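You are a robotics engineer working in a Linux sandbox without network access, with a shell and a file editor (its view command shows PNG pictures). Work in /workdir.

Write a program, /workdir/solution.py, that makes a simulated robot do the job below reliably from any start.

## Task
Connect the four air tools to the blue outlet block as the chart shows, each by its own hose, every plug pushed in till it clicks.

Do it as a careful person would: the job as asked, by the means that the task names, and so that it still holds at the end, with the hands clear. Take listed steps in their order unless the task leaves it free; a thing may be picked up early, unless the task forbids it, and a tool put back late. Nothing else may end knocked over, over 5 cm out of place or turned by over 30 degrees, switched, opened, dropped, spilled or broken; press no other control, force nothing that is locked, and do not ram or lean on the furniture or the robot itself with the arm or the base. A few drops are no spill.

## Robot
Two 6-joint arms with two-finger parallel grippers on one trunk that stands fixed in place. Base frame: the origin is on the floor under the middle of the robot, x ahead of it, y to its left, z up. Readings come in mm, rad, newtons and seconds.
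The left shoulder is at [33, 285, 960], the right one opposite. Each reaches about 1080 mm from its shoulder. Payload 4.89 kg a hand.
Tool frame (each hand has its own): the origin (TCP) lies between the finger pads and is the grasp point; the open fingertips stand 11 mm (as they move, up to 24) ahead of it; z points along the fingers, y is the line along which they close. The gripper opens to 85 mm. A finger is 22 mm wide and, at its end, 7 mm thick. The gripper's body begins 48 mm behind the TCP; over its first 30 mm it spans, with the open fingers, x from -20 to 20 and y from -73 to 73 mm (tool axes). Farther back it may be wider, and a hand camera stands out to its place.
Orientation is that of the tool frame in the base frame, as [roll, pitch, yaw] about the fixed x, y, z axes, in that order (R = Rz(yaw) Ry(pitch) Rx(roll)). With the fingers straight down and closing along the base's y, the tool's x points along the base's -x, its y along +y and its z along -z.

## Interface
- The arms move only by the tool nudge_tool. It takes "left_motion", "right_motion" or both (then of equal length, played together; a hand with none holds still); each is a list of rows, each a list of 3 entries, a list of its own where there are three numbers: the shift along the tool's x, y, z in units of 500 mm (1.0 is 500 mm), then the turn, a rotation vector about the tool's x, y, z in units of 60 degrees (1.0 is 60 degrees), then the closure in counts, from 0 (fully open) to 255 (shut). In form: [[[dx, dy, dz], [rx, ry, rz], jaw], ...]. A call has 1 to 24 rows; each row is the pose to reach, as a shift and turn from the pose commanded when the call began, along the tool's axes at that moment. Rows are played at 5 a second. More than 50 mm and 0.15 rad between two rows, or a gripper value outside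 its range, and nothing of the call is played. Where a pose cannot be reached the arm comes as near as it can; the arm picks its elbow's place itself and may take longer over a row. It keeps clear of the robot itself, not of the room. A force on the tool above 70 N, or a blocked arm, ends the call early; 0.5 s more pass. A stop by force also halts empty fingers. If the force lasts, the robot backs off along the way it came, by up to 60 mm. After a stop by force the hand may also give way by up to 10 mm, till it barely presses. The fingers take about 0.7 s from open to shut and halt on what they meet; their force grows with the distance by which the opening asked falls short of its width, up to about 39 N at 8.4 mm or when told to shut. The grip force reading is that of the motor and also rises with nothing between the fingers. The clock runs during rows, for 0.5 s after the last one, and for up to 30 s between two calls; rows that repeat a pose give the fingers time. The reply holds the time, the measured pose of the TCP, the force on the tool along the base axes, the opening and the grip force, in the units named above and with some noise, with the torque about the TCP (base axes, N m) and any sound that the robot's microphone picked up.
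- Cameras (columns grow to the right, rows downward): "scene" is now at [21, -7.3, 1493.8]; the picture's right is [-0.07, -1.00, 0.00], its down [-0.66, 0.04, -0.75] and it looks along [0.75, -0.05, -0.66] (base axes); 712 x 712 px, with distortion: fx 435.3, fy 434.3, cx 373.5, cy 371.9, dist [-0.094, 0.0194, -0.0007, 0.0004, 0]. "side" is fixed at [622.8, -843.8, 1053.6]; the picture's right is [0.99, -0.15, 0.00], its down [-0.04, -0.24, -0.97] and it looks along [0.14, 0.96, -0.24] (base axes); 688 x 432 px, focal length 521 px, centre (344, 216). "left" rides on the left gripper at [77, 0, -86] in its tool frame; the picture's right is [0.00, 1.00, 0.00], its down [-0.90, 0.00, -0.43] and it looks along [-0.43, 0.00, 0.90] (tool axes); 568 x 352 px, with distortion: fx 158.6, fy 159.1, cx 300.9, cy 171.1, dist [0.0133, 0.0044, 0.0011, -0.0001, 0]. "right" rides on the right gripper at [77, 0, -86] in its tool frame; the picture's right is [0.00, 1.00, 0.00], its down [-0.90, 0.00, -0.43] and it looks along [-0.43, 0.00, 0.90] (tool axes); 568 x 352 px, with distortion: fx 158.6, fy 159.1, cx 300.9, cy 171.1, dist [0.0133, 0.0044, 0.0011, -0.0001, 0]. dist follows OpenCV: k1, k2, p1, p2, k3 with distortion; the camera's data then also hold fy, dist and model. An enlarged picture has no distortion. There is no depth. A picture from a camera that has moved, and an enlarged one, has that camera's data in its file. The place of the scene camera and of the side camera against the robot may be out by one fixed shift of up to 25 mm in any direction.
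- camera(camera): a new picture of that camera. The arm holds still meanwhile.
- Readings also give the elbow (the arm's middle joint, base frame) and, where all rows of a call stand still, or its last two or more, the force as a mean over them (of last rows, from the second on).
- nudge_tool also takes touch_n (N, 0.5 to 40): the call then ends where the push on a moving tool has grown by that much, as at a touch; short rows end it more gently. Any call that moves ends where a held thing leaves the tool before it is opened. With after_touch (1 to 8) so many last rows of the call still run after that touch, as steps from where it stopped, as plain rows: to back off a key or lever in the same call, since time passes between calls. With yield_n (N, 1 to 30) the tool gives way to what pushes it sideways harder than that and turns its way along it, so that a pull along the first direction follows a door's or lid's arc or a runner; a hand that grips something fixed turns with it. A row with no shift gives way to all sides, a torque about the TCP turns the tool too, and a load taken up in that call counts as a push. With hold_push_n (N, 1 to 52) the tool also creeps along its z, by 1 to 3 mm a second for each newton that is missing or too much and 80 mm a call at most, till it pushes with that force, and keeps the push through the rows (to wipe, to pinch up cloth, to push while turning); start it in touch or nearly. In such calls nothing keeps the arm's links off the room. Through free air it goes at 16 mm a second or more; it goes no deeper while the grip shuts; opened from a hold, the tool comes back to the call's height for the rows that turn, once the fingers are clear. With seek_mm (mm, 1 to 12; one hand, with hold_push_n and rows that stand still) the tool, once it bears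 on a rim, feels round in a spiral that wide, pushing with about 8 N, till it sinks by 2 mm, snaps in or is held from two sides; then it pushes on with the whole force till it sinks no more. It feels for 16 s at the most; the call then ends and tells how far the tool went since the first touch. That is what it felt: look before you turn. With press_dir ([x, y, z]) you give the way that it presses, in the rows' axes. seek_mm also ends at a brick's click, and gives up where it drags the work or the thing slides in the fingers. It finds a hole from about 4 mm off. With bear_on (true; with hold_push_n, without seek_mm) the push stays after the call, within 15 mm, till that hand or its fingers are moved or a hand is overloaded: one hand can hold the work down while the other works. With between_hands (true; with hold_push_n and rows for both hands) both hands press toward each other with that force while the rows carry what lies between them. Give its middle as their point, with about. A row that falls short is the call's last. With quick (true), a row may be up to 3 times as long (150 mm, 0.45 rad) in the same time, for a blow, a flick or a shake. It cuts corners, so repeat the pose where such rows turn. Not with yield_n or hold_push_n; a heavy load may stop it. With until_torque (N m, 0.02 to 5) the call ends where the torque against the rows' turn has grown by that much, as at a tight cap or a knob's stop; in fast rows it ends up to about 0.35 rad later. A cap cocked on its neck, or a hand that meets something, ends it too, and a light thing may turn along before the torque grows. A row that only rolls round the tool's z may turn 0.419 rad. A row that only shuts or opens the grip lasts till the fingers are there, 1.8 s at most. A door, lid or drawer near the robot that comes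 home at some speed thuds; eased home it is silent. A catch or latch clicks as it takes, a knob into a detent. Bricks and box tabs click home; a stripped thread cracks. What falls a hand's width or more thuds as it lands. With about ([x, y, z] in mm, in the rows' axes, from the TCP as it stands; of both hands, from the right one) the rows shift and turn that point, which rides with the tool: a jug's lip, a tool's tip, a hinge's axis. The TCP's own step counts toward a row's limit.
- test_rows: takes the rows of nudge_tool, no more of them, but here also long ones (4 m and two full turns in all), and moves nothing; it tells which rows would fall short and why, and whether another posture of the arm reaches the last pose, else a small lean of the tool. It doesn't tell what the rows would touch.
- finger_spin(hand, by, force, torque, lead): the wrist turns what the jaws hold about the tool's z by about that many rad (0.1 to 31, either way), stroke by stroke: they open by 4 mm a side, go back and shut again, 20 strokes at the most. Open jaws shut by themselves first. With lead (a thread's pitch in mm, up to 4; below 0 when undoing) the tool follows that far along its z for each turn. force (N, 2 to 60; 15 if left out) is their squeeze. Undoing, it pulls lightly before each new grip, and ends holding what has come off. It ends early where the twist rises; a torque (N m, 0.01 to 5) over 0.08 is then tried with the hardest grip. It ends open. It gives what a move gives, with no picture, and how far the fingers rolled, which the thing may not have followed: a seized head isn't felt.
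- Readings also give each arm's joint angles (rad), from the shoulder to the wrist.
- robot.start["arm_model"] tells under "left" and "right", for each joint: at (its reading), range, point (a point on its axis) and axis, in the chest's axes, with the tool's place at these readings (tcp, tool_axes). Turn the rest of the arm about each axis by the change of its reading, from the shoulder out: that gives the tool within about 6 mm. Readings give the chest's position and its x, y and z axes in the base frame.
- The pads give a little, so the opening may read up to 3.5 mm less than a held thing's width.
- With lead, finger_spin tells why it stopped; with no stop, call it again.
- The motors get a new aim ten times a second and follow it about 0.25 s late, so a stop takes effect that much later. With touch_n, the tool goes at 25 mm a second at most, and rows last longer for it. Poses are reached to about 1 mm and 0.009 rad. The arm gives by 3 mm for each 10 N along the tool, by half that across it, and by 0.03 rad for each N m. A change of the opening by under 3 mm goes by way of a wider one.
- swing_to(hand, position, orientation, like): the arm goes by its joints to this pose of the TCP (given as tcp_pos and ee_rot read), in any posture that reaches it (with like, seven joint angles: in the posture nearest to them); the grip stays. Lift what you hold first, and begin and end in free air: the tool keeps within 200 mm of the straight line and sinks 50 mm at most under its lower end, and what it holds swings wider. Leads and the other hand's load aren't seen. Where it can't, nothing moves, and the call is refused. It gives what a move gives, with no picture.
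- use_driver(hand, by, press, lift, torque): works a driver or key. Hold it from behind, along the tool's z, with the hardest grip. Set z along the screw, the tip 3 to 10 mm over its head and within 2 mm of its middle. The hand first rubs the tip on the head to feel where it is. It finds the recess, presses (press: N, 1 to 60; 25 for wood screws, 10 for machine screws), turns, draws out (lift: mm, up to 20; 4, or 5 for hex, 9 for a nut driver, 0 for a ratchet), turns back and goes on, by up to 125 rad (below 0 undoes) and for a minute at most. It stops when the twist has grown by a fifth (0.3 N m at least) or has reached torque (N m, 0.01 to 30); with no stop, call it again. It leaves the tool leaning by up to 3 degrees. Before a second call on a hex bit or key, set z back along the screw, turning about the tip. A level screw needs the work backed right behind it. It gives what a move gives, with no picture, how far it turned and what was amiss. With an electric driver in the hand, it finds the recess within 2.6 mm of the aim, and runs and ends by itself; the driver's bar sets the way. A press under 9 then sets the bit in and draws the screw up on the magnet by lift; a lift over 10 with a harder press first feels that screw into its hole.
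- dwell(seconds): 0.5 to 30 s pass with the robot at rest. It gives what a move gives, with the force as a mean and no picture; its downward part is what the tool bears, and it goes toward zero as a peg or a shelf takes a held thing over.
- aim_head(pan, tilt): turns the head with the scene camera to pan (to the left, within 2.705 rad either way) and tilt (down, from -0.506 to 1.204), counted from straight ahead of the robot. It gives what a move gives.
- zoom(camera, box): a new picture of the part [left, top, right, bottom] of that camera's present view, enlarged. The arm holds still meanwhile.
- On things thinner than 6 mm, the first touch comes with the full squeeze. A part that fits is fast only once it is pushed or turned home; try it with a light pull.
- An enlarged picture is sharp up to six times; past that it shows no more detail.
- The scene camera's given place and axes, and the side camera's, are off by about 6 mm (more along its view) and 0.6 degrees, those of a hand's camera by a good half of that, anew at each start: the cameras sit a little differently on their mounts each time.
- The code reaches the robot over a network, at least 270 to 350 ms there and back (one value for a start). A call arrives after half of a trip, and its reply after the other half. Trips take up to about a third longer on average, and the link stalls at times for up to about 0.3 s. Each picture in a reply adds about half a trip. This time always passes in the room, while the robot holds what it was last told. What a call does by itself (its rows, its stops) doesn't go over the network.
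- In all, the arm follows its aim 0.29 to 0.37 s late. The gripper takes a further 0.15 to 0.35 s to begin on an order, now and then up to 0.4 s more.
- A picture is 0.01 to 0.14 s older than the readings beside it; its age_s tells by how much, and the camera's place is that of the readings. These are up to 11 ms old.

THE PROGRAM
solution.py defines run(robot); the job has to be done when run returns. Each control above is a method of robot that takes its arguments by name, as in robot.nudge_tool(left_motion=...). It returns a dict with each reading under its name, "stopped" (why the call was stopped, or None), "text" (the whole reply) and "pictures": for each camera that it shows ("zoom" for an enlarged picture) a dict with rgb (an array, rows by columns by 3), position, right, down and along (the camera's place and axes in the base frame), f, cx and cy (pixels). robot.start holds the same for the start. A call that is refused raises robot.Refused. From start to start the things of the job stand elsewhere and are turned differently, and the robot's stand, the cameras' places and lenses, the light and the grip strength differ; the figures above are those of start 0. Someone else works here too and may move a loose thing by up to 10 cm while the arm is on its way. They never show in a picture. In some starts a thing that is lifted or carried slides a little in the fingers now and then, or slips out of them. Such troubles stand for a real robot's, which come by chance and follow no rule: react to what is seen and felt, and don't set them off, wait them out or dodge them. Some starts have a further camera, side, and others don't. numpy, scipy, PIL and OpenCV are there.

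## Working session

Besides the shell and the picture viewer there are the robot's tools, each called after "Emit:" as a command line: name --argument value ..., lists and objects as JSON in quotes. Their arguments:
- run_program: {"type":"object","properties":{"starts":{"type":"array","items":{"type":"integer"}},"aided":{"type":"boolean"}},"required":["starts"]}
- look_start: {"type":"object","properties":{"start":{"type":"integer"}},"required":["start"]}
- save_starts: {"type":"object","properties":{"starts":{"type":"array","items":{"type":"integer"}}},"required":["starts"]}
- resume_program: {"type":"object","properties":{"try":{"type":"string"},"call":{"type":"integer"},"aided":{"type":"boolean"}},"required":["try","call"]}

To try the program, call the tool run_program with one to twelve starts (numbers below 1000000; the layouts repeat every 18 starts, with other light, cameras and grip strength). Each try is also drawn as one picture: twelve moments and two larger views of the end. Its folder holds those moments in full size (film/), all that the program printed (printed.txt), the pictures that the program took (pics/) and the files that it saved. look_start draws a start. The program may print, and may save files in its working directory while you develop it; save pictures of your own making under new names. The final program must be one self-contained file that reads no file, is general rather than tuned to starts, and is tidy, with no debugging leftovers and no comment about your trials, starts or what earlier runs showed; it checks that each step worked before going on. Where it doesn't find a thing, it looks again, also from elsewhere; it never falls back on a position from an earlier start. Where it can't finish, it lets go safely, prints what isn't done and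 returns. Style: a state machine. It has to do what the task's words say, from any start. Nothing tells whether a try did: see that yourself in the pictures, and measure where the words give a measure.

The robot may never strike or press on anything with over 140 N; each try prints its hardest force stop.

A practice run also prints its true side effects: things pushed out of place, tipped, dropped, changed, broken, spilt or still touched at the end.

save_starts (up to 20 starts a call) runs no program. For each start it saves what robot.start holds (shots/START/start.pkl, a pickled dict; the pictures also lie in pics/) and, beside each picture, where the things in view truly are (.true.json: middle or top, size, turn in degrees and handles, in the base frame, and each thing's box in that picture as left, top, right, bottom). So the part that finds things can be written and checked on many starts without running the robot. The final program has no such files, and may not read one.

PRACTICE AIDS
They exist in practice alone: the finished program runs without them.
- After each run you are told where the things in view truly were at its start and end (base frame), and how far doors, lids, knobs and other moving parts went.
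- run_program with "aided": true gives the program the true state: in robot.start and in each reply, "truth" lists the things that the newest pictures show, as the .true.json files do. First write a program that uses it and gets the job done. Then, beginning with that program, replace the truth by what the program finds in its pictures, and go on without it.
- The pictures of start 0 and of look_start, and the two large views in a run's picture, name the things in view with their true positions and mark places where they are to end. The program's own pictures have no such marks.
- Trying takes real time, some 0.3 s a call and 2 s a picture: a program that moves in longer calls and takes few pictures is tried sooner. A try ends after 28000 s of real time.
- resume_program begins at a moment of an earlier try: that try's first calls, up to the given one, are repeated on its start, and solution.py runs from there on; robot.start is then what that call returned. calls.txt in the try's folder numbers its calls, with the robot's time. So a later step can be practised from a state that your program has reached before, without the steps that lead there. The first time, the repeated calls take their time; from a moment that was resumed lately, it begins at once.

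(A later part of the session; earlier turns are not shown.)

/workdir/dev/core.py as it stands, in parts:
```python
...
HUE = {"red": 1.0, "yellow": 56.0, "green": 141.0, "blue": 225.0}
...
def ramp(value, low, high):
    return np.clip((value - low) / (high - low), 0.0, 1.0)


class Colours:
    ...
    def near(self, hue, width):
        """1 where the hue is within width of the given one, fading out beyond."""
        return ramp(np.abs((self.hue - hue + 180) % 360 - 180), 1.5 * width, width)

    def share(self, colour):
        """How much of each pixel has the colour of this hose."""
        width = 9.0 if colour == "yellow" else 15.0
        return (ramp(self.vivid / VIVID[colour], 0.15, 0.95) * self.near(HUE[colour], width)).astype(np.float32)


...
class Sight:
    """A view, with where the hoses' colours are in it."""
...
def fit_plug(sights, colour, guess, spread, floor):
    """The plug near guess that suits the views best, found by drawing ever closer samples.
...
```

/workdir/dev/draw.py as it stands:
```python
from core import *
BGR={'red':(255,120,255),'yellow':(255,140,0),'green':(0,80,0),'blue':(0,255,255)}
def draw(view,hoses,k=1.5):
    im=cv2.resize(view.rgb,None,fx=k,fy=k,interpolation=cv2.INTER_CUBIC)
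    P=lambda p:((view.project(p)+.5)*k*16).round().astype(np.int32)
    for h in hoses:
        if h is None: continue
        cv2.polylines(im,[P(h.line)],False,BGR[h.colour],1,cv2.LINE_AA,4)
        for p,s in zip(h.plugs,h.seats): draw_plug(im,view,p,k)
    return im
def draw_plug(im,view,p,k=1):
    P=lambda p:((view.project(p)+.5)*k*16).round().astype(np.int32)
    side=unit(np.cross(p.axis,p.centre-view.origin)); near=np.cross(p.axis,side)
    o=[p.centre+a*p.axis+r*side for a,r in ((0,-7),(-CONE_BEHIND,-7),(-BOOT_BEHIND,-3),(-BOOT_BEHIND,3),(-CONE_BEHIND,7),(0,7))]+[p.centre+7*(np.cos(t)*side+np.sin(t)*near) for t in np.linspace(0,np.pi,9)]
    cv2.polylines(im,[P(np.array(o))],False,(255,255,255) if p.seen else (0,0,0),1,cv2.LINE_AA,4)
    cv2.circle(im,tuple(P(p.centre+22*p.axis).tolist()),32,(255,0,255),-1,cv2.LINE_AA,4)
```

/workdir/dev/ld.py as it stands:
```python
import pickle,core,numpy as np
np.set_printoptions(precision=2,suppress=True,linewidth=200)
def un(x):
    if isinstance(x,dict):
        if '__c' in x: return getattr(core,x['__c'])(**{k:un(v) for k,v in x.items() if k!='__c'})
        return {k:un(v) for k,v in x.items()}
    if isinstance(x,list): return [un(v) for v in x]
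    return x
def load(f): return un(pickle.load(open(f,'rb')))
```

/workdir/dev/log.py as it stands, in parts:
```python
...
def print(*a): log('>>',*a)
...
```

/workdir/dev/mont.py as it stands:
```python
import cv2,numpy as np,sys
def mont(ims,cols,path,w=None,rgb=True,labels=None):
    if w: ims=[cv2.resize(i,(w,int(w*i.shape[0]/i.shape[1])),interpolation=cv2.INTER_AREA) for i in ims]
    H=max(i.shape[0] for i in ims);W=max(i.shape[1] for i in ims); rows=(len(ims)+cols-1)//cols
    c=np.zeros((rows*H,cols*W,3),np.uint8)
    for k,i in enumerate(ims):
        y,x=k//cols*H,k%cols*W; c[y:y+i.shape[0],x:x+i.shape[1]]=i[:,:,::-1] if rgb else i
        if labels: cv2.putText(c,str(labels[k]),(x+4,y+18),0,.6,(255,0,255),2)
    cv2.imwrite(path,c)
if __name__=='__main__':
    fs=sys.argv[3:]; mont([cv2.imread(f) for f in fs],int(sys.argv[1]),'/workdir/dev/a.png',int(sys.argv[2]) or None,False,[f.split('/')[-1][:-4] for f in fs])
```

```bash
cd /workdir; for s in 22 40; do echo == $s; awk '/-- push/{p=1} /-- (withdraw|lay_down)/{p=0} p||/TASK|>>/' runs/011_start$s/log.txt | sed 's/   c[0-9]* t[0-9]* //' | cut -c1-130 | awk '{ if ($0 ~ /F \[ *-?0\.[0-9 ]/ && $0 !~ /snap/) next; print}'; done
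```

```text
== 22
>> Couplers for each hose, counted from the left: {'yellow': [1, 5], 'blue': [4, 7], 'red': [0, 3], 'green': [2, 6]}
   TASK blue 7 right tilt 0 plug [-182.9 -189.7   24. ] 
-- push 7 [-2.6  0.3 15.7] face [ 783.4 -264.6  784.8] grip 28.2
r 3  [ 757.8 -263.8  800.8] e [-0.2  1.2  0. ] F [-1.6 -0.2  0.3] gap 15.4   
r 3  [ 757.8 -263.3  800.9] e [-1.5  1.7  0.1] F [-6.6 -1.1  3. ] gap 15.4   
r 3  [ 758.3 -263.9  801.3] e [-2.3  1.1  0.5] F [-9.7 -2.1  3.6] gap 15.4   
r 3  [ 760.6 -264.9  800.6] e [-1.3  0.1 -0.2] F [-8.  -2.8  4.2] gap 15.4   
r 3  [ 760.8 -264.9  800.7] e [-2.4  0.1 -0.1] F [-8.7 -2.7  3.2] gap 15.4   
r 3  [ 761.6 -264.8  800.7] e [-2.9  0.2 -0.1] F [-11.   -5.4   4.2] gap 15.4   
r 3  [ 762.  -264.7  800. ] e [-3.8  0.3 -0.8] F [-12.7  -5.6   3.6] gap 15.4   
r 3  [ 763.6 -264.8  798.3] e [-3.5  0.2 -2.5] F [-14.3  -5.2   2.3] gap 15.4   
r 3  [ 763.9 -264.8  798.2] e [-4.5  0.2 -2.6] F [-15.2  -5.2  -0.1] gap 15.4   
r 3  [ 765.8 -264.8  797.1] e [-3.9  0.2 -3.7] F [-13.9  -5.   -0.5] gap 13.7   
r 3  [ 765.9 -264.7  797.2] e [-5.1  0.3 -3.6] F [-15.8  -5.2  -0.7] gap 13.7   
r 3  [ 766.  -264.7  797.2] e [-6.3  0.3 -3.6] F [-19.2  -5.   -0.4] gap 13.7   
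r 3  [ 766.2 -264.8  797.2] e [-7.4  0.2 -3.6] F [-21.7  -5.   -0.5] gap 13.7   
r 3  [ 768.1 -264.7  797.7] e [-6.8  0.3 -3.1] F [-19.4  -4.5  -1.3] gap 13.7   
r 3  [ 769.3 -264.9  797.6] e [-6.9  0.1 -3.2] F [-21.9  -4.8   1.1] gap 13.7  snap 
r 3  [ 771.1 -265.1  797.6] e [-6.4 -0.1 -3.2] F [-22.3  -4.7   0.8] gap 13.7   
r 3  [ 772.2 -264.9  797.6] e [-6.6  0.1 -3.2] F [-22.4  -2.5   0.7] gap 13.7   
-- try_pull c54 t75
r 7  [ 772.  -264.9  797.6] e [-0.8  0.1 -3.2] F [-2.4 -2.7 -3.5] gap 13.7   
r 3  [ 771.8 -264.8  797.9] e [ 2.3  0.2 -2.9] F [ 3.6 -2.9 -4.7] gap 13.7   
>> The blue hose has clicked into coupler 7.
   TASK yellow 5 right tilt 0 plug [-129.4 -272.8   24. ] 
-- push 5 [-0.9  0.3 15.6] face [ 783.2 -114.8  784.8] grip 28.0
r 3  [ 759.9 -115.   802.3] e [0.3 0.1 1.6] F [-2.2  2.9  2.3] gap 15.5   
r 3  [ 760.9 -115.   802.3] e [-0.   0.1  1.6] F [-3.7  2.4  2.6] gap 15.5   
r 3  [ 761.5 -115.1  802.5] e [-0.7  0.   1.8] F [-7.6  2.4  3.2] gap 15.5   
r 3  [ 762.8 -115.1  802.4] e [-0.7  0.   1.7] F [-8.2  2.1  4.2] gap 15.5   
r 3  [ 763.3 -115.2  802.4] e [-1.5 -0.1  1.7] F [-10.8   2.5   4.6] gap 15.5   
r 3  [ 763.5 -115.2  802.4] e [-2.6 -0.1  1.7] F [-12.1   1.7   4.8] gap 15.5   
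r 3  [ 764.1 -115.1  802.2] e [-3.3  0.   1.5] F [-14.1   1.5   5.3] gap 15.5   
r 3  [ 765.1 -115.   801.6] e [-3.6  0.1  0.9] F [-15.8   1.9   4.4] gap 15.5   
r 3  [ 767.  -115.2  801.2] e [-3.  -0.1  0.5] F [-12.6   2.4   3.1] gap 15.5   
r 3  [ 769.1 -115.1  801.4] e [-2.2  0.   0.7] F [-12.    2.    3.8] gap 15.5  snap 
r 3  [ 769.2 -115.1  801.4] e [-3.4 -0.   0.7] F [-15.2   1.8   4.5] gap 15.5   
r 3  [ 770.  -114.9  800.9] e [-3.9  0.2  0.2] F [-18.2   1.6   4.4] gap 15.5   
r 3  [ 770.1 -114.9  800.9] e [-5.1  0.2  0.2] F [-18.5   1.6   4.7] gap 15.5   
r 3  [ 771.7 -115.2  800.7] e [-4.8 -0.1  0. ] F [-18.9   1.6   3.1] gap 15.5   
r 3  [ 772.1 -115.2  800.7] e [-5.7 -0.1  0. ] F [-18.9   1.5   1.8] gap 15.5   
r 3  [ 772.2 -115.1  800.8] e [-6.9 -0.   0.1] F [-23.9  -1.    3.3] gap 15.5   
r 3  [ 772.3 -115.   800.6] e [-8.1  0.1 -0.1] F [-29.9  -1.1   4.3] gap 15.5   
-- try_pull c93 t140
r 8  [ 772.  -115.   800.4] e [-0.2  0.1 -0.3] F [-4.7  0.2 -2.5] gap 15.5   
r 4  [ 771.8 -115.   800.3] e [ 2.4  0.1 -0.4] F [ 2.5  0.1 -3.6] gap 15.5   
>> The yellow hose has clicked into coupler 5.
   TASK yellow 1 left tilt 0 plug [-152.8  267.5   24. ] 
-- push 1 [-0.1 -0.3 16.4] face [783.  119.8 784.8] grip 27.8
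l 4  [759.4 120.3 802. ] e [0.5 0.3 0.6] F [-1.3 -1.5  0.8] gap 15.5   
l 3  [759.9 120.1 802.1] e [-0.3  0.1  0.7] F [-2.5 -0.5  2.8] gap 15.5   
l 3  [760.4 120.1 802.2] e [-1.1  0.1  0.8] F [-3.5  0.1  0.9] gap 15.5   
l 3  [761.5 119.8 802.2] e [-1.3 -0.2  0.8] F [-6.3  0.9  2.9] gap 15.5   
l 3  [762.8 120.  802.4] e [-1.3 -0.   1. ] F [-8.8  1.9  3.4] gap 15.5   
l 3  [763.1 120.1 802.4] e [-2.3  0.1  1. ] F [-10.3  -0.6   2.2] gap 15.5   
l 3  [763.4 119.9 802.3] e [-3.3 -0.1  0.9] F [-12.5   1.5   4.7] gap 15.5   
l 3  [764.2 120.  801.4] e [-3.8 -0.  -0. ] F [-14.3   0.1   4.7] gap 15.5   
l 3  [764.9 119.7 801.1] e [-4.4 -0.3 -0.3] F [-15.    2.1   4.5] gap 15.5   
l 3  [765.6 120.1 800.1] e [-5.   0.1 -1.3] F [-16.9   3.2   3.4] gap 15.5   
l 3  [766.6 120.1 799.9] e [-5.3  0.1 -1.5] F [-18.5   1.1   1.6] gap 15.5   
l 3  [767.9 120.1 799.3] e [-5.3  0.1 -2.1] F [-18.6   0.8   1.3] gap 15.5   
l 3  [769.  119.9 799.5] e [-5.5 -0.1 -1.9] F [-17.    1.8   0.4] gap 15.5   
l 3  [769.8 120.1 799.7] e [-6.   0.1 -1.7] F [-17.2   0.9   1.7] gap 15.5   
l 3  [771.  119.9 800. ] e [-6.1 -0.1 -1.4] F [-17.9   0.5   0.7] gap 15.5  snap 
l 3  [772.2 120.  800. ] e [-6.2 -0.  -1.4] F [-20.4   1.    0.5] gap 15.5   
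l 3  [772.2 119.9 800. ] e [-7.5 -0.1 -1.4] F [-24.2   3.7   1.3] gap 15.5   
l 3  [772.2 119.9 800. ] e [-8.8 -0.1 -1.4] F [-28.5   5.1   4.2] gap 15.5   
-- try_pull c137 t210
l 8  [772.1 120.  799.9] e [-1.1 -0.  -1.5] F [-5.1  0.2 -2.1] gap 15.5   
l 4  [771.8 120.2 800. ] e [ 1.5  0.2 -1.4] F [ 5.7 -4.7 -4.3] gap 15.5   
>> The yellow hose has clicked into coupler 1.
   TASK blue 4 left tilt 0 plug [-126.7  169.6   24. ] 
>> The blue hose: the plug has shifted in the fingers.
>> The yellow hose is connected.
>> The blue hose is NOT in couplers [4].
>> The red hose is NOT in couplers [0, 3].
>> The green hose is NOT in couplers [2, 6].
== 40
>> Couplers for each hose, counted from the left: {'yellow': [1, 5], 'blue': [4, 7], 'red': [0, 3], 'green': [2, 6]}
   TASK blue 7 right tilt 0 plug [-182.6 -190.3   24. ] 
-- push 7 [-0.3 -0.7 15.7] face [ 782.9 -266.   785.3] grip 25.4
r 3  [ 760.3 -265.4  801.5] e [-0.9 -0.1  0.2] F [-2.5 -0.4 -0.2] gap 15.6   
r 3  [ 761.2 -265.4  801.5] e [-1.3 -0.1  0.2] F [-4.8  0.3  0.3] gap 15.6   
r 3  [ 761.6 -265.4  801.5] e [-2.2 -0.1  0.2] F [-5.9  0.   0.9] gap 15.6   
r 3  [ 762.3 -265.4  801.3] e [-2.8 -0.1  0. ] F [-7.6  0.3  1.5] gap 15.6   
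r 3  [ 762.7 -265.4  801.3] e [-3.7 -0.1  0. ] F [-9.   0.2  2.1] gap 15.6   
r 3  [ 763.7 -265.5  801.4] e [-4.  -0.2  0.1] F [-11.9  -1.1   3.1] gap 15.6   
r 3  [ 763.9 -265.4  801.4] e [-5.1 -0.1  0.1] F [-12.8  -2.5   3.3] gap 15.6   
r 3  [ 766.7 -265.3  801.6] e [-3.6 -0.   0.3] F [-12.6  -1.8   2.7] gap 15.6   
r 3  [ 768.  -265.1  801.6] e [-3.6  0.2  0.3] F [-12.3  -2.4   2.6] gap 15.6  snap 
r 3  [ 768.3 -265.2  801.6] e [-4.6  0.1  0.3] F [-12.4  -0.2   2.4] gap 15.6   
r 3  [ 768.4 -265.2  801.6] e [-5.8  0.   0.3] F [-15.9  -0.2   3.5] gap 15.6   
r 3  [ 769.1 -265.3  801.8] e [-6.4 -0.1  0.5] F [-21.5  -2.2   4.2] gap 15.6   
r 3  [ 770.1 -265.3  801.2] e [-6.7 -0.1 -0.1] F [-21.6  -2.8   5.7] gap 15.6   
r 3  [ 771.6 -265.2  801.2] e [-6.5  0.  -0.1] F [-22.   -2.2   3.5] gap 15.6   
r 3  [ 772.1 -265.1  801. ] e [-7.3  0.1 -0.3] F [-21.6  -2.7   4. ] gap 15.6   
r 3  [ 772.2 -265.1  801.1] e [-8.5  0.1 -0.2] F [-25.7  -2.6   5. ] gap 15.6   
-- try_pull c55 t78
r 7  [ 771.9 -265.2  800.9] e [-2.1  0.  -0.4] F [-6.  -0.   0.9] gap 15.6   
r 4  [ 771.7 -265.2  800.8] e [ 0.7  0.1 -0.5] F [ 2.  -0.2 -1. ] gap 15.6   
>> The blue hose has clicked into coupler 7.
   TASK green 2 left tilt 0 plug [-177.4  210.4   24. ] 
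-- push 2 [ 1.2  0.2 15.8] face [782.3  34.8 785.3] grip 30.8
l 3  [760.5  34.7 802.4] e [-0.3  0.2  1. ] F [-1.8  2.4  0.9] gap 15.9   
l 3  [761.4  34.6 802.3] e [-0.7  0.1  0.9] F [-2.9  3.4  0.4] gap 15.9   
l 3  [762.   34.7 802.3] e [-1.4  0.2  0.9] F [-4.4  1.2  0.4] gap 15.9   
l 3  [762.7  34.7 802.2] e [-2.   0.2  0.8] F [-7.2  2.2  0.9] gap 15.9   
l 3  [763.7  34.6 802.4] e [-2.3  0.1  1. ] F [-7.9  3.5  2.2] gap 15.9   
l 3  [764.2  34.7 802.4] e [-3.1  0.2  1. ] F [-10.3   2.7   1.6] gap 15.9   
l 3  [764.6  34.5 802.5] e [-4.  -0.   1.1] F [-11.4   4.8   1.9] gap 15.9   
l 3  [765.   34.6 802.7] e [-4.9  0.   1.3] F [-14.    3.8   2.1] gap 15.9   
l 3  [767.3  34.5 802.4] e [-3.9 -0.1  1. ] F [-12.4   3.9   1.6] gap 15.9   
l 3  [768.8  34.4 802.4] e [-3.7 -0.2  1. ] F [-12.1   5.7   1.9] gap 15.9  snap 
l 3  [769.4  34.8 802.3] e [-4.4  0.2  0.9] F [-12.7   6.2   3.1] gap 15.9   
l 3  [769.5  34.8 802.3] e [-5.6  0.2  0.9] F [-16.1   4.3   4.9] gap 15.9   
l 3  [769.5  34.8 802.3] e [-6.9  0.2  0.9] F [-18.6   4.8   6. ] gap 15.9   
l 3  [770.1  34.6 802.1] e [-7.6  0.   0.7] F [-23.3   6.3   5.8] gap 15.9   
l 3  [771.5  34.5 801.6] e [-7.5 -0.1  0.2] F [-23.9   6.8   5.5] gap 15.9   
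l 3  [772.2  34.6 801.7] e [-8.1  0.   0.3] F [-25.4   7.1   4.5] gap 15.9   
l 3  [772.2  34.6 801.7] e [-9.4  0.   0.3] F [-27.5   7.3   4.9] gap 15.9   
-- try_pull c94 t143
l 7  [771.9  34.7 801.4] e [-2.3  0.1 -0. ] F [-6.6  4.6  1.4] gap 15.9   
l 5  [771.7  34.7 801.3] e [ 0.8  0.1 -0.1] F [ 3.8  1.7 -2.3] gap 15.9   
>> The green hose has clicked into coupler 2.
   TASK green 6 right tilt 0 plug [ -46.1 -289.6   24. ] 
-- push 6 [-0.6 -0.8 15.4] face [ 782.8 -200.8  785.3] grip 31.1
r 3  [ 759.1 -200.2  802.2] e [-1.7 -0.2  1.2] F [-2.7 -0.1  2.9] gap 15.4   
r 3  [ 760.  -200.   802.2] e [-2.1  0.   1.2] F [-3.7 -0.2  1.9] gap 15.4   
r 3  [ 760.9 -200.   802.2] e [-2.5  0.   1.2] F [-5.5  0.1  3.5] gap 15.4   
r 3  [ 761.9 -200.   802. ] e [-2.8  0.   1. ] F [-7.9 -0.3  4.5] gap 15.4   
r 3  [ 762.7 -200.4  802. ] e [-3.3 -0.4  1. ] F [-11.4  -1.7   5.5] gap 15.4   
r 3  [ 763.1 -200.4  802. ] e [-4.2 -0.4  1. ] F [-13.1  -2.9   5.7] gap 15.4   
r 3  [ 763.9 -200.3  802. ] e [-4.7 -0.3  1. ] F [-15.4  -2.8   6.3] gap 15.4   
r 3  [ 766.7 -200.2  802.1] e [-3.2 -0.2  1.1] F [-11.9  -1.8   5. ] gap 15.4  snap 
r 3  [ 767.5 -200.4  802.2] e [-3.7 -0.4  1.2] F [-12.2  -2.5   5. ] gap 15.4   
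r 3  [ 767.9 -200.3  802.2] e [-4.6 -0.3  1.2] F [-13.5  -2.9   5.2] gap 15.4   
r 3  [ 768.  -200.3  802.3] e [-5.8 -0.3  1.3] F [-17.1  -3.1   6.1] gap 15.4   
r 3  [ 768.1 -200.2  802.4] e [-7.  -0.2  1.4] F [-20.2  -3.1   6.5] gap 15.4   
r 3  [ 768.3 -200.2  802.3] e [-8.1 -0.2  1.3] F [-22.6  -2.8   6.9] gap 15.4   
r 3  [ 770.  -200.1  801.6] e [-7.7 -0.1  0.6] F [-23.7  -2.1   6. ] gap 15.4   
r 3  [ 770.8 -200.2  801.3] e [-8.2 -0.2  0.3] F [-24.1  -2.6   5. ] gap 15.4   
r 3  [ 772.1 -200.2  801. ] e [-8.2 -0.2 -0. ] F [-26.   -3.    6.9] gap 15.4   
-- try_pull c133 t208
r 7  [ 771.9 -200.2  800.8] e [-1.3 -0.2 -0.2] F [-2.8  0.5 -1.2] gap 15.4   
r 4  [ 771.7 -200.2  800.7] e [ 0.6 -0.2 -0.3] F [ 2.5 -0.1 -0.9] gap 15.4   
>> The green hose has clicked into coupler 6.
   TASK blue 4 right tilt 0 hose [-128.8  -99.2   26.8] RELOC to [ -97.7 -118.6   28. ]
>> The yellow hose is NOT in couplers [1, 5].
>> The blue hose is NOT in couplers [4, 7].
>> The red hose is NOT in couplers [0, 3].
>> The green hose is connected.
```

View /workdir/runs/011_start40/m.png

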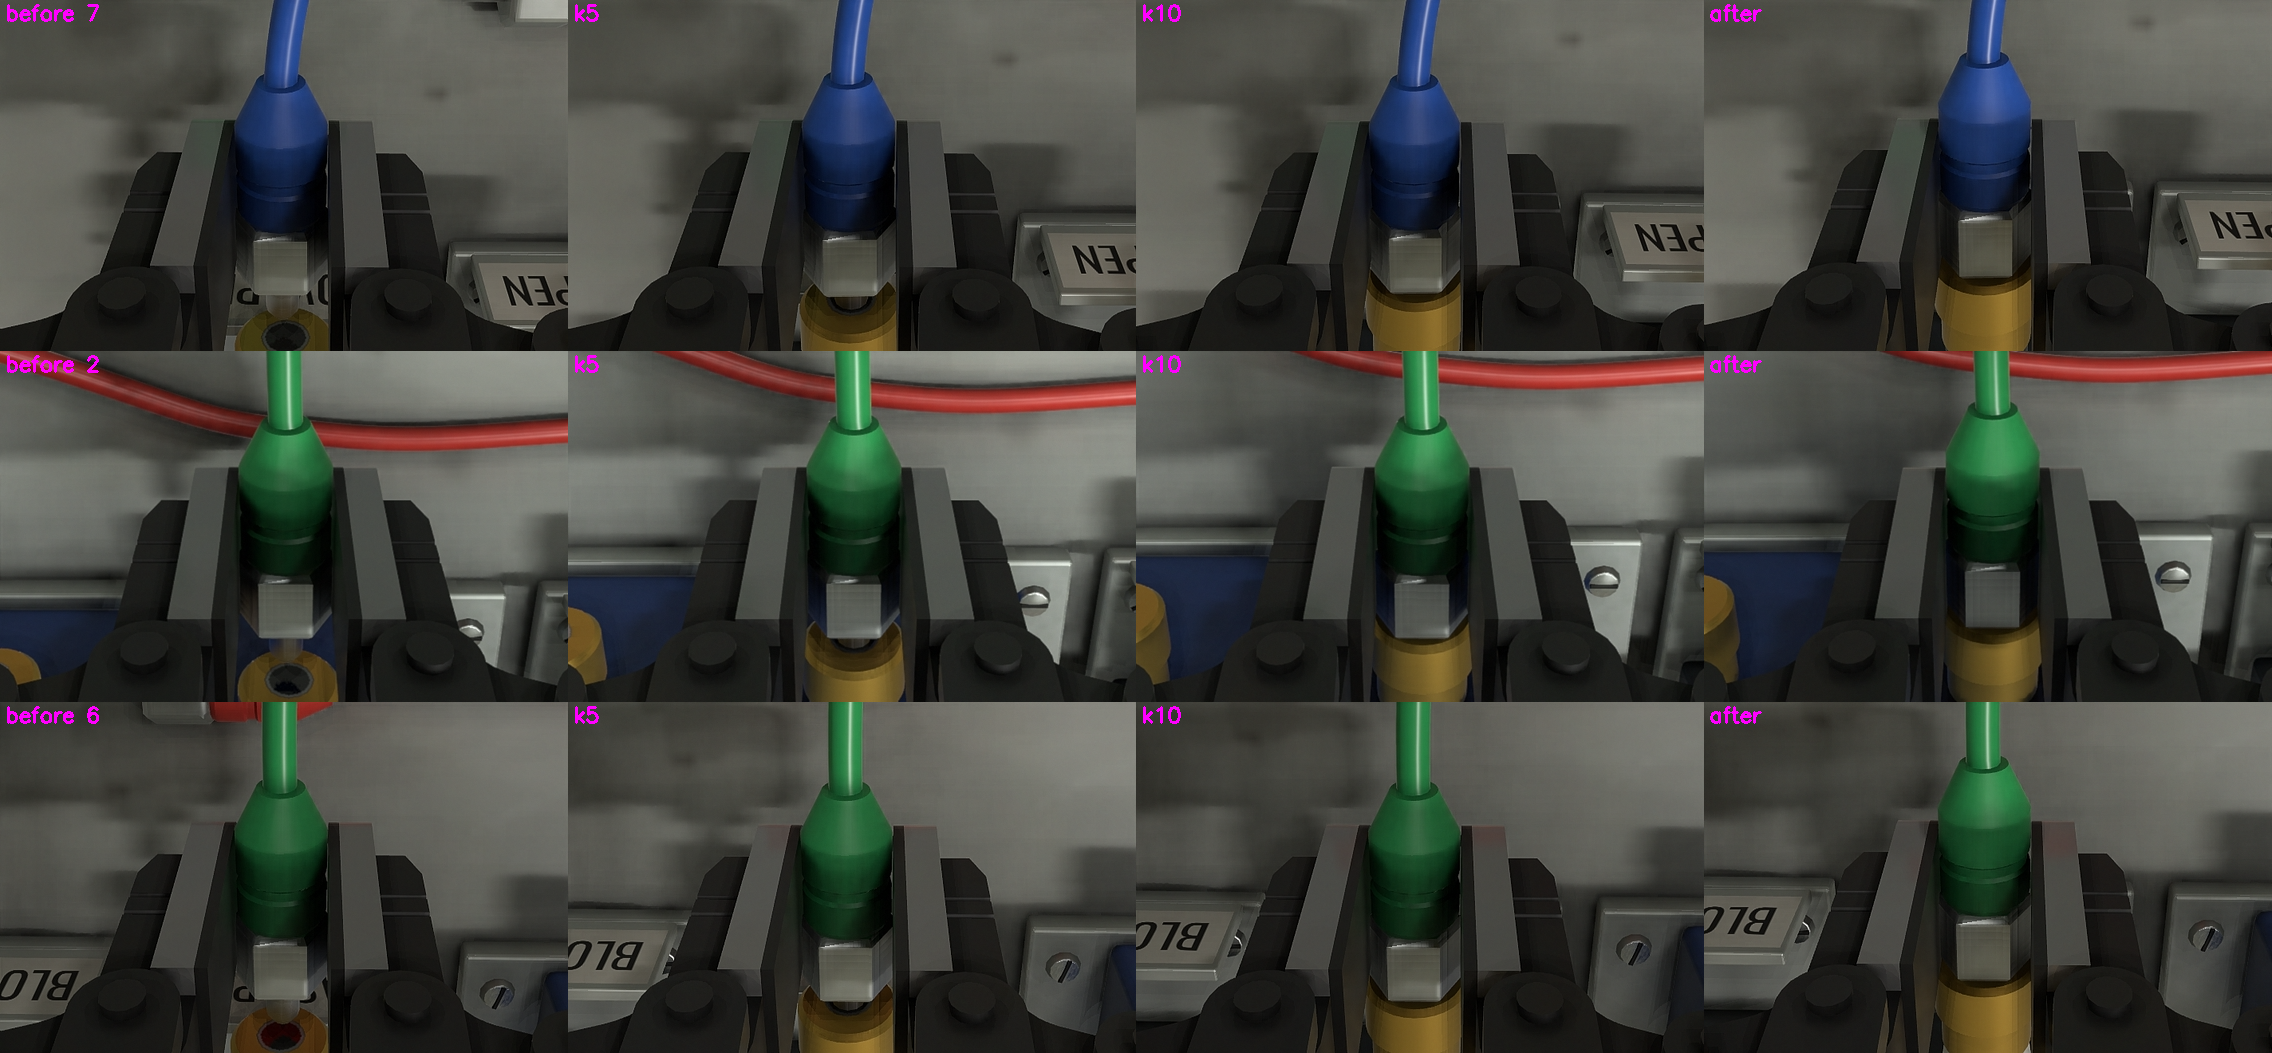

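```bash
cd /workdir/dev; cat > sv2.py <<'E'
"""sv2.py run:idx:view ... : draw surveys"""
from ld import *
from draw import *
from mont import mont
import sys,glob
ims=[];L=[];C={}
for a in sys.argv[1:]:
    run,i,vs=a.split(':'); r,s=run.split('.')
    if run not in C: C[run]=[d for d in load(f'../runs/{int(r):03d}_start{s}/d.pkl') if d['kind']=='survey']
    d=C[run][int(i)]
    for k in vs: ims.append(draw(d['views'][int(k)],d['hoses'],1.1)); L.append(f"{a} c{d['call']}")
mont(ims,3 if len(ims)>4 else 2,'a.png',labels=L)
E
for s in 21 23; do grep -E "TASK|>> The.*hose(:| has)" ../runs/011_start$s/log.txt; done; python sv2.py 11.40:3:1 11.40:4:1 11.21:3:1 11.21:4:0 11.22:3:0 11.22:4:0 9.22:11:1 9.22:12:0 9.22:13:0 11.23:0:1 11.23:1:1 11.23:4:1
```

```text
   TASK blue 7 right tilt 0 plug [-175.6 -319.3   24. ] 
>> The blue hose has clicked into coupler 7.
   TASK blue 4 right tilt 0 plug [-186.7  160.6   24. ] 
>> The blue hose has clicked into coupler 4.
   TASK red 0 left tilt 0 plug [ 61.8 388.9  24. ] 
>> The red hose has clicked into coupler 0.
   TASK red 3 left tilt 0 hose [-69.7 154.9  24. ] RELOC to [-128.7  161.4   28. ]
   TASK blue 7 right tilt 0 hose [-185.6 -206.9   24. ] RELOC to [-117.7  -88.7   28. ]
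   TASK blue 7 right tilt 0 plug [-111.7 -125.7   24. ] 
>> The blue hose has clicked into coupler 7.
   TASK blue 4 left tilt 6 plug [-191.6  159.7   25.1] 
>> The blue hose has clicked into coupler 4.
   TASK green 6 right tilt 0 plug [-170.7 -309.3   24. ] 
>> The green hose has clicked into coupler 6.
```

View /workdir/dev/a.png

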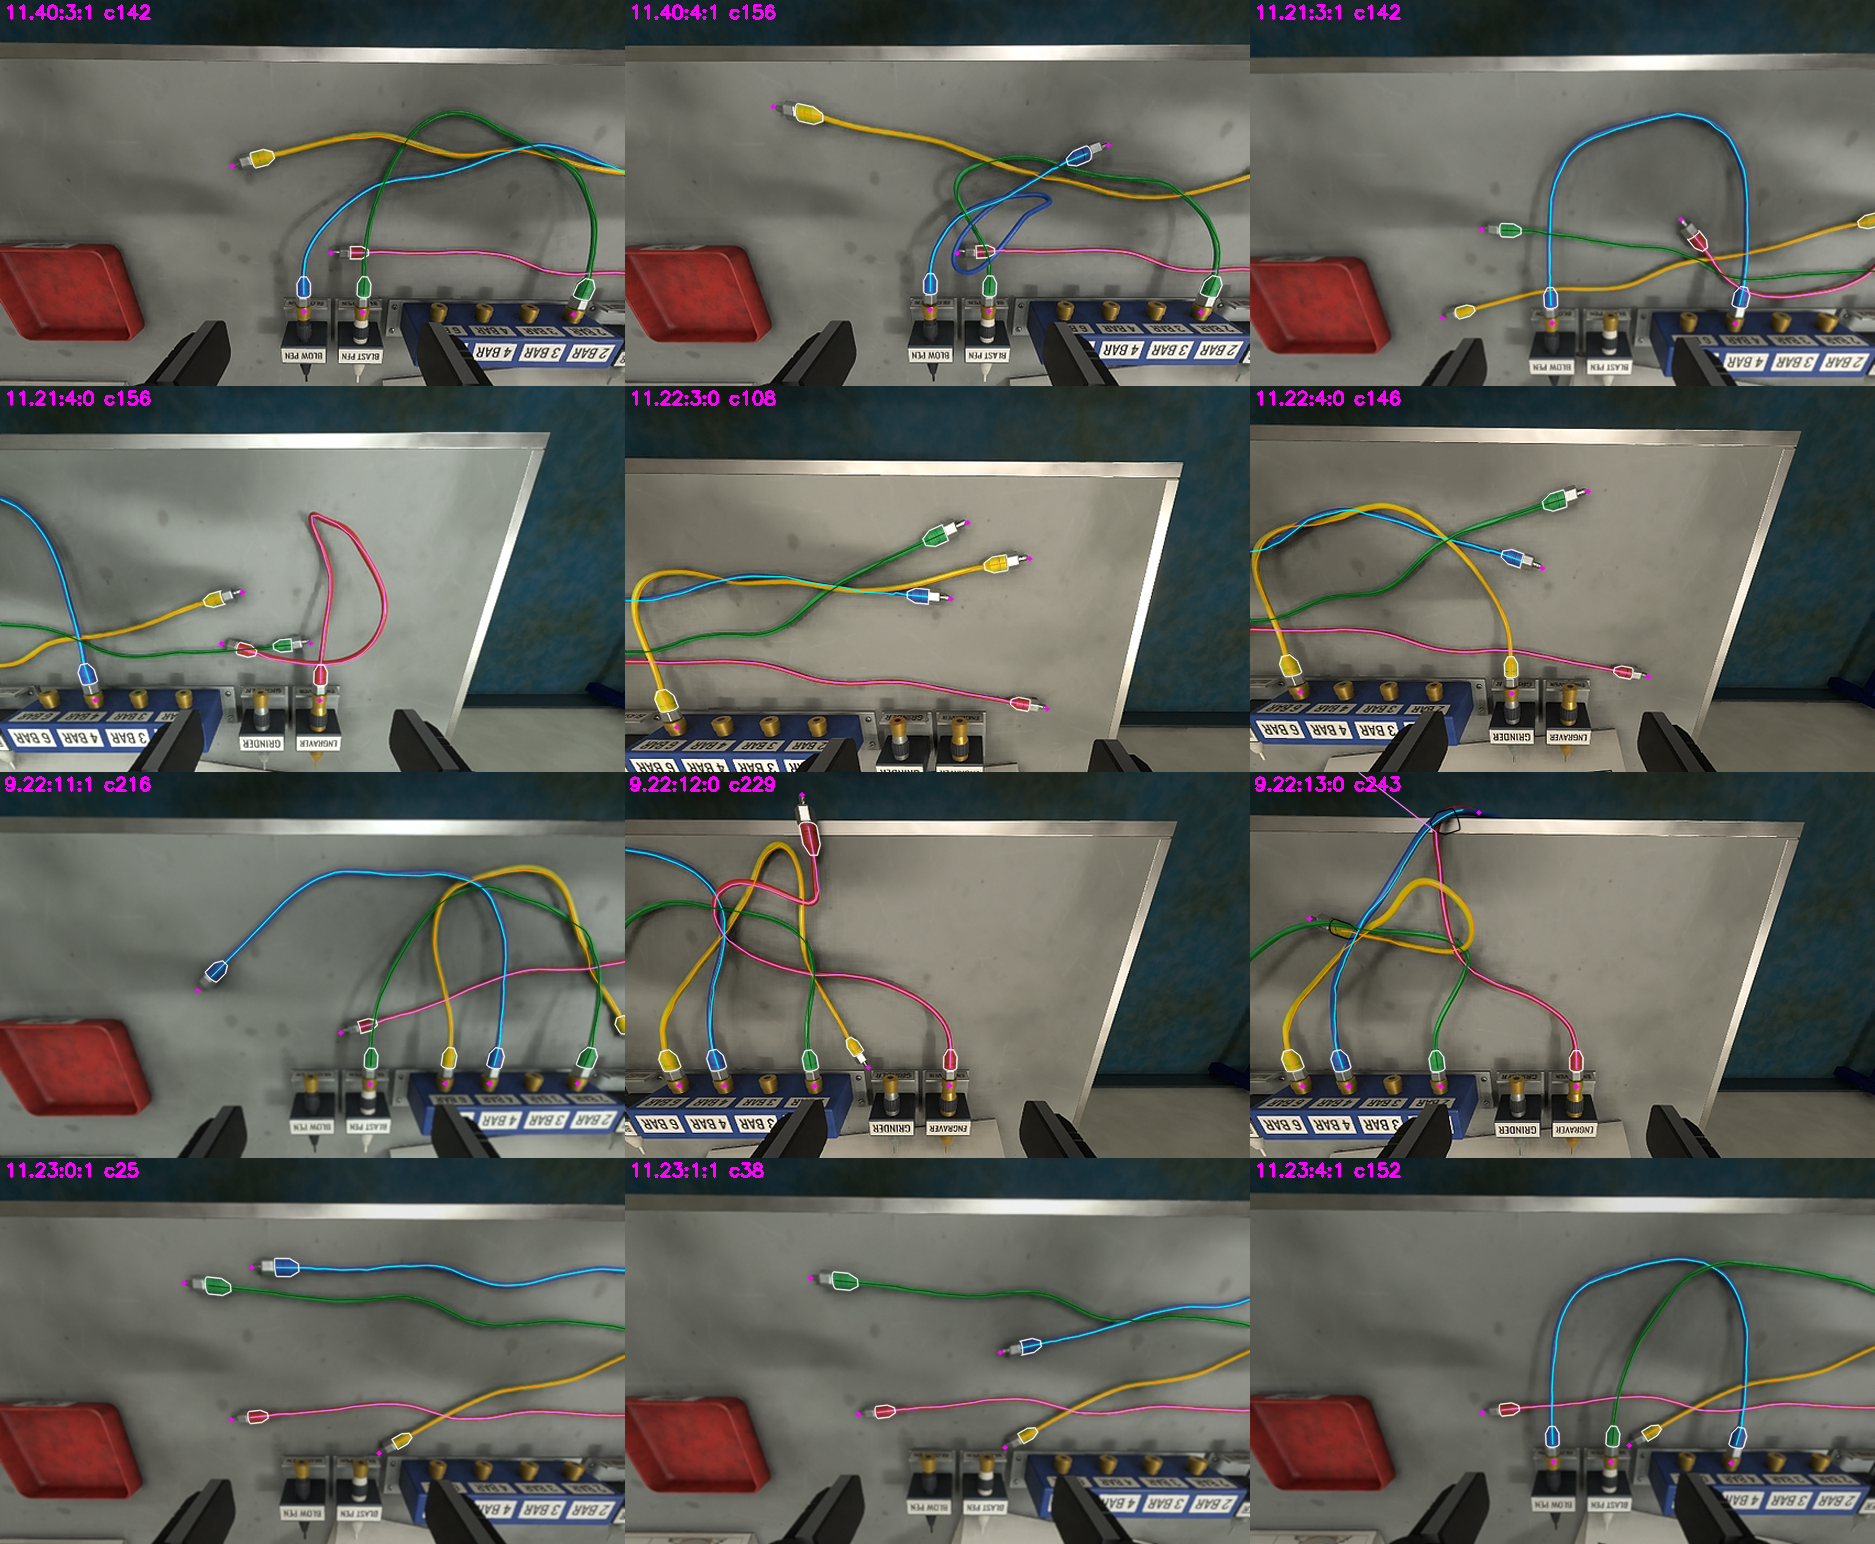

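```bash
cd /workdir/dev; cat > t9.py <<'E'
from ld import *
from core import *
import core
from mont import mont
from draw import *
import sys,glob,re,cv2,pickle
A=[]
for d0 in sorted(glob.glob('../runs/0*')):
    try: D=load(d0+'/d.pkl')
    except Exception as e: continue
    if not isinstance(D,list): continue
    for d in D:
        if isinstance(d,dict) and d.get('kind')=='line_up': d['run']=d0[8:]; A.append(d)
pickle.dump(A,open('lineups.pkl','wb')); print(len(A))
for k,d in enumerate(A): print(k,d['run'],d['call'],d['colour'],d['plug'].centre-d['guess'].centre,'%.2f'%d['plug'].quality) if np.linalg.norm(d['plug'].centre-d['guess'].centre)>2.8 or d['plug'].quality<0.45 else 0
E
python t9.py; cat draw.py; grep -B12 -A6 "has shifted" ../runs/011_start22/log.txt | cut -c1-150
```

```text
47
3 008_start18 131 green [ 0.81 -0.22  0.22] 0.45
22 009_start21 149 green [-3.7   0.42 -1.12] 0.44
23 009_start21 183 green [-2.92 -0.38 -0.23] 0.65
27 009_start22 108 green [-1.26 -0.4  -0.57] 0.45
40 011_start22 154 blue [-0.7  -0.48 -0.03] 0.39
42 011_start23 83 blue [-3.1   0.3  -0.58] 0.46
from core import *
BGR={'red':(255,120,255),'yellow':(255,140,0),'green':(0,80,0),'blue':(0,255,255)}
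def draw(view,hoses,k=1.5):
    im=cv2.resize(view.rgb,None,fx=k,fy=k,interpolation=cv2.INTER_CUBIC)
    P=lambda p:((view.project(p)+.5)*k*16).round().astype(np.int32)
    for h in hoses:
        if h is None: continue
        cv2.polylines(im,[P(h.line)],False,BGR[h.colour],1,cv2.LINE_AA,4)
        for p,s in zip(h.plugs,h.seats): draw_plug(im,view,p,k)
    return im
def draw_plug(im,view,p,k=1):
    P=lambda p:((view.project(p)+.5)*k*16).round().astype(np.int32)
    side=unit(np.cross(p.axis,p.centre-view.origin)); near=np.cross(p.axis,side)
    o=[p.centre+a*p.axis+r*side for a,r in ((0,-7),(-CONE_BEHIND,-7),(-BOOT_BEHIND,-3),(-BOOT_BEHIND,3),(-CONE_BEHIND,7),(0,7))]+[p.centre+7*(np.cos(t)*side+np.sin(t)*near) for t in np.linspace(0,np.pi,9)]
    cv2.polylines(im,[P(np.array(o))],False,(255,255,255) if p.seen else (0,0,0),1,cv2.LINE_AA,4)
    cv2.circle(im,tuple(P(p.centre+22*p.axis).tolist()),32,(255,0,255),-1,cv2.LINE_AA,4)
   TASK blue 4 left tilt 0 plug [-126.7  169.6   24. ] 
-- approach c146 t225
   fit approach [-0.4  0.4  0. ] dyaw 0.02 dpitch -0.00 q 0.81
-- take c148 t231
   c149 t235 l 13 {'touch_n': 8.0} [656.3 127.6 764.1] e [ 0.5 -1.6  1.8] F [1.  0.7 4.8] gap 23.8   
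   c150 t236 l 3  [656.3 127.6 764.2] e [ 0.5 -1.6  1. ] F [0.9 0.3 4.3] gap 23.8   
   c151 t238 l 3  [656.4 127.6 764.1] e [ 0.6 -1.6  0.1] F [-0.1  0.1  2.6] gap 23.8   
   c152 t240 l 3  [656.1 127.6 764.4] e [ 0.3 -1.6  0.4] F [-1.1  0.3  4. ] gap 13.4   
-- carry c152 t240
   c153 t244 l 17  [743.6 -65.9 800.5] e [-0.2 -0.9 -0.5] F [ 0.1  0.6 -0.4] gap 13.4   
-- line_up c153 t244
   fit line_up [-0.7 -0.5 -0. ] dyaw 0.01 dpitch 0.01 q 0.39
>> The blue hose: the plug has shifted in the fingers.
   c155 t246 l 2  [735.7 -65.9 800.3] e [-0.1 -0.9 -0.7] F [-0.2 -0.7 -0.4] gap 13.4   
-- lay_down c155 t246
   c156 t250 l 16  [703.4  45.9 804.5] e [ 0.7 -0.6 -2.4] F [0.8 0.5 0.2] gap 13.4   
   c157 t253 l 9 {'touch_n': 6.0} [703.5  45.5 764.3] e [ 0.8 -1.   0.6] F [-0.8  0.   1.9] gap 13.4   
-- withdraw c157 t253
   c158 t256 l 10  [702.4  46.5 863.1] e [-0.3  0.  -2.7] F [0.1 0.7 0.3] gap 23.4  thud 
```

```bash
cd /workdir/dev; cat > t10.py <<'E'
from core import *
from mont import mont
from draw import *
import pickle,sys
np.set_printoptions(precision=2,suppress=True,linewidth=200)
A=pickle.load(open('lineups.pkl','rb'))
ims=[];L=[]
for k,d in enumerate(A):
    s=Sight(d['view']); c=s.colours; col=d['colour']
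    chroma=c.vivid*(c.light+0.4); sat=chroma/(c.light+0.04)
    s.share[col]=(ramp(sat,0.2,0.5)*c.near(HUE[col],12 if col=='yellow' else 20)).astype(np.float32)
    p=fit_plug([s],col,d['guess'],[4,0.7,2.5,0.04,0.2],700)
    print(k,d['run'],d['call'],col,p.centre-d['guess'].centre,'yaw %.2f pitch %.2f q %.2f'%(p.yaw-d['guess'].yaw,p.pitch-d['guess'].pitch,p.quality),'nose',p.centre+22*p.axis-d['guess'].centre-22*d['guess'].axis)
    if k in (3,22,23,27,40,42):
        im=np.clip((d['view'].rgb/255.)**0.6*255,0,255).astype(np.uint8); draw_plug(im,d['view'],p); m=cv2.cvtColor((s.share[col]*200).astype(np.uint8),cv2.COLOR_GRAY2RGB); draw_plug(m,d['view'],p)
        ims.append(np.hstack([im[:,150:420],m[:,150:420]])); L.append(str(k))
mont(ims,3,'a.png',labels=L)
E
OMP_NUM_THREADS=1 python t10.py
```

```text
0 008_start18 34 yellow [ 0.95 -0.13  0.98] yaw 0.03 pitch 0.05 q 0.76 nose [0.91 0.53 2.13]
1 008_start18 61 red [ 0.8  -0.04 -0.06] yaw 0.03 pitch 0.06 q 0.72 nose [0.76 0.67 1.22]
2 008_start18 109 red [-2.16  0.57  1.41] yaw -0.01 pitch 0.01 q 0.80 nose [-2.17  0.37  1.54]
3 008_start18 131 green [ 1.9   0.21 -0.12] yaw 0.04 pitch 0.06 q 0.63 nose [1.85 1.14 1.12]
4 008_start18 185 green [-0.57  0.35 -1.33] yaw -0.01 pitch -0.01 q 0.68 nose [-0.58  0.06 -1.44]
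5 008_start18 276 yellow [-2.98  0.53  1.78] yaw -0.02 pitch -0.00 q 0.80 nose [-2.98  0.18  1.73]
6 008_start18 333 green [ 0.2   0.47 -0.19] yaw -0.02 pitch 0.06 q 0.75 nose [ 0.15 -0.02  1.12]
7 008_start18 364 blue [-1.21  0.46  1.24] yaw -0.03 pitch 0.03 q 0.78 nose [-1.23 -0.09  1.79]
8 008_start18 396 blue [-2.81  0.4   0.32] yaw -0.02 pitch 0.05 q 0.81 nose [-2.83  0.06  1.32]
9 008_start18 486 blue [-2.99  0.51  1.67] yaw -0.03 pitch -0.04 q 0.80 nose [-3.02 -0.17  0.8 ]
10 008_start18 541 blue [-1.69  0.44  2.37] yaw -0.02 pitch -0.07 q 0.80 nose [-1.74  0.03  0.89]
11 008_start18 595 green [-0.84  0.51  0.5 ] yaw -0.02 pitch -0.02 q 0.79 nose [-0.85  0.05  0.01]
12 008_start18 717 blue [-2.7   0.64  1.39] yaw -0.02 pitch -0.08 q 0.80 nose [-2.77  0.12 -0.26]
13 008_start18 777 yellow [-2.54  0.82  2.37] yaw -0.02 pitch -0.02 q 0.81 nose [-2.55  0.37  1.95]
14 008_start18 830 blue [-0.6   0.65  3.02] yaw -0.02 pitch -0.10 q 0.77 nose [-0.74  0.13  0.72]
15 008_start18 930 yellow [-3.47  0.61  1.66] yaw -0.03 pitch -0.00 q 0.81 nose [-3.49 -0.12  1.65]
16 009_start21 31 blue [-3.69 -0.35  1.67] yaw 0.00 pitch -0.03 q 0.76 nose [-3.7  -0.28  1.11]
17 009_start21 49 blue [-2.84 -0.47  1.  ] yaw -0.01 pitch -0.01 q 0.79 nose [-2.84 -0.76  0.76]
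18 009_start21 68 red [-3.04  0.94  1.22] yaw 0.01 pitch -0.01 q 0.74 nose [-3.05  1.26  0.99]
19 009_start21 97 red [-4.2  -0.38  2.65] yaw -0.00 pitch 0.10 q 0.80 nose [-4.32 -0.43  4.87]
20 009_start21 113 yellow [-4.27 -0.43  2.89] yaw 0.00 pitch -0.09 q 0.73 nose [-4.36 -0.36  0.92]
21 009_start21 131 yellow [-2.97  0.75  2.37] yaw 0.01 pitch 0.01 q 0.76 nose [-2.98  1.08  2.59]
22 009_start21 149 green [-2.25  0.76 -3.78] yaw 0.01 pitch -0.03 q 0.61 nose [-2.26  1.   -4.46]
23 009_start21 183 green [-3.48 -0.45  0.47] yaw 0.00 pitch -0.01 q 0.74 nose [-3.48 -0.36  0.24]
24 009_start21 200 green [-2.11  0.64 -0.35] yaw -0.02 pitch -0.02 q 0.64 nose [-2.12  0.25 -0.89]
25 009_start22 31 yellow [-1.84  0.23  2.  ] yaw -0.02 pitch -0.04 q 0.78 nose [-1.86 -0.26  1.16]
26 009_start22 91 green [ 0.38  0.06 -0.79] yaw -0.02 pitch 0.01 q 0.74 nose [ 0.38 -0.3  -0.61]
27 009_start22 108 green [ 0.16 -0.21 -1.28] yaw 0.02 pitch 0.06 q 0.60 nose [ 0.12  0.19 -0.02]
28 009_start22 126 blue [-0.46  0.19  0.97] yaw -0.02 pitch -0.02 q 0.76 nose [-0.47 -0.27  0.49]
29 009_start22 146 blue [-0.86 -0.65 -0.04] yaw 0.01 pitch -0.01 q 0.67 nose [-0.86 -0.46 -0.26]
30 009_start22 164 blue [-1.64  0.2   0.75] yaw -0.02 pitch -0.03 q 0.78 nose [-1.65 -0.23  0.13]
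31 009_start22 185 blue [-0.63  0.19  0.5 ] yaw -0.03 pitch 0.01 q 0.77 nose [-0.64 -0.42  0.62]
32 009_start22 204 red [-2.15  0.1   1.24] yaw 0.03 pitch 0.01 q 0.72 nose [-2.16  0.7   1.49]
33 009_start22 311 yellow [-0.43  0.43  1.08] yaw -0.00 pitch 0.09 q 0.85 nose [-0.51  0.35  3.03]
34 011_start21 31 blue [-3.82 -0.56  1.56] yaw -0.00 pitch -0.01 q 0.75 nose [-3.82 -0.66  1.31]
35 011_start21 71 blue [-4.23 -0.37  1.47] yaw -0.00 pitch -0.02 q 0.75 nose [-4.24 -0.39  0.96]
36 011_start21 109 red [-2.91  1.22  1.61] yaw 0.01 pitch -0.03 q 0.75 nose [-2.92  1.42  1.02]
37 011_start22 31 blue [-1.07  0.09  0.9 ] yaw -0.03 pitch 0.00 q 0.75 nose [-1.08 -0.54  0.9 ]
38 011_start22 70 yellow [-1.28  0.25  2.05] yaw -0.02 pitch -0.03 q 0.80 nose [-1.29 -0.1   1.4 ]
39 011_start22 114 yellow [-2.16  0.02  2.11] yaw 0.02 pitch -0.01 q 0.69 nose [-2.17  0.5   1.84]
40 011_start22 154 blue [-0.09 -0.26  0.81] yaw 0.02 pitch 0.11 q 0.62 nose [-0.25  0.19  3.29]
41 011_start23 45 blue [-3.19 -0.35  0.83] yaw -0.01 pitch -0.03 q 0.77 nose [-3.2  -0.46  0.17]
42 011_start23 83 blue [-3.53  0.69  0.22] yaw 0.01 pitch 0.03 q 0.69 nose [-3.54  0.99  0.81]
43 011_start23 121 green [-1.95 -0.1   0.49] yaw -0.01 pitch 0.00 q 0.74 nose [-1.95 -0.22  0.55]
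44 011_start40 32 blue [-2.86 -1.17  1.35] yaw -0.02 pitch 0.01 q 0.75 nose [-2.87 -1.7   1.57]
45 011_start40 70 green [-1.54  0.38 -1.14] yaw 0.00 pitch 0.03 q 0.69 nose [-1.55  0.4  -0.5 ]
46 011_start40 110 green [-2.46 -1.05  0.45] yaw -0.01 pitch 0.03 q 0.73 nose [-2.47 -1.25  1.03]
```

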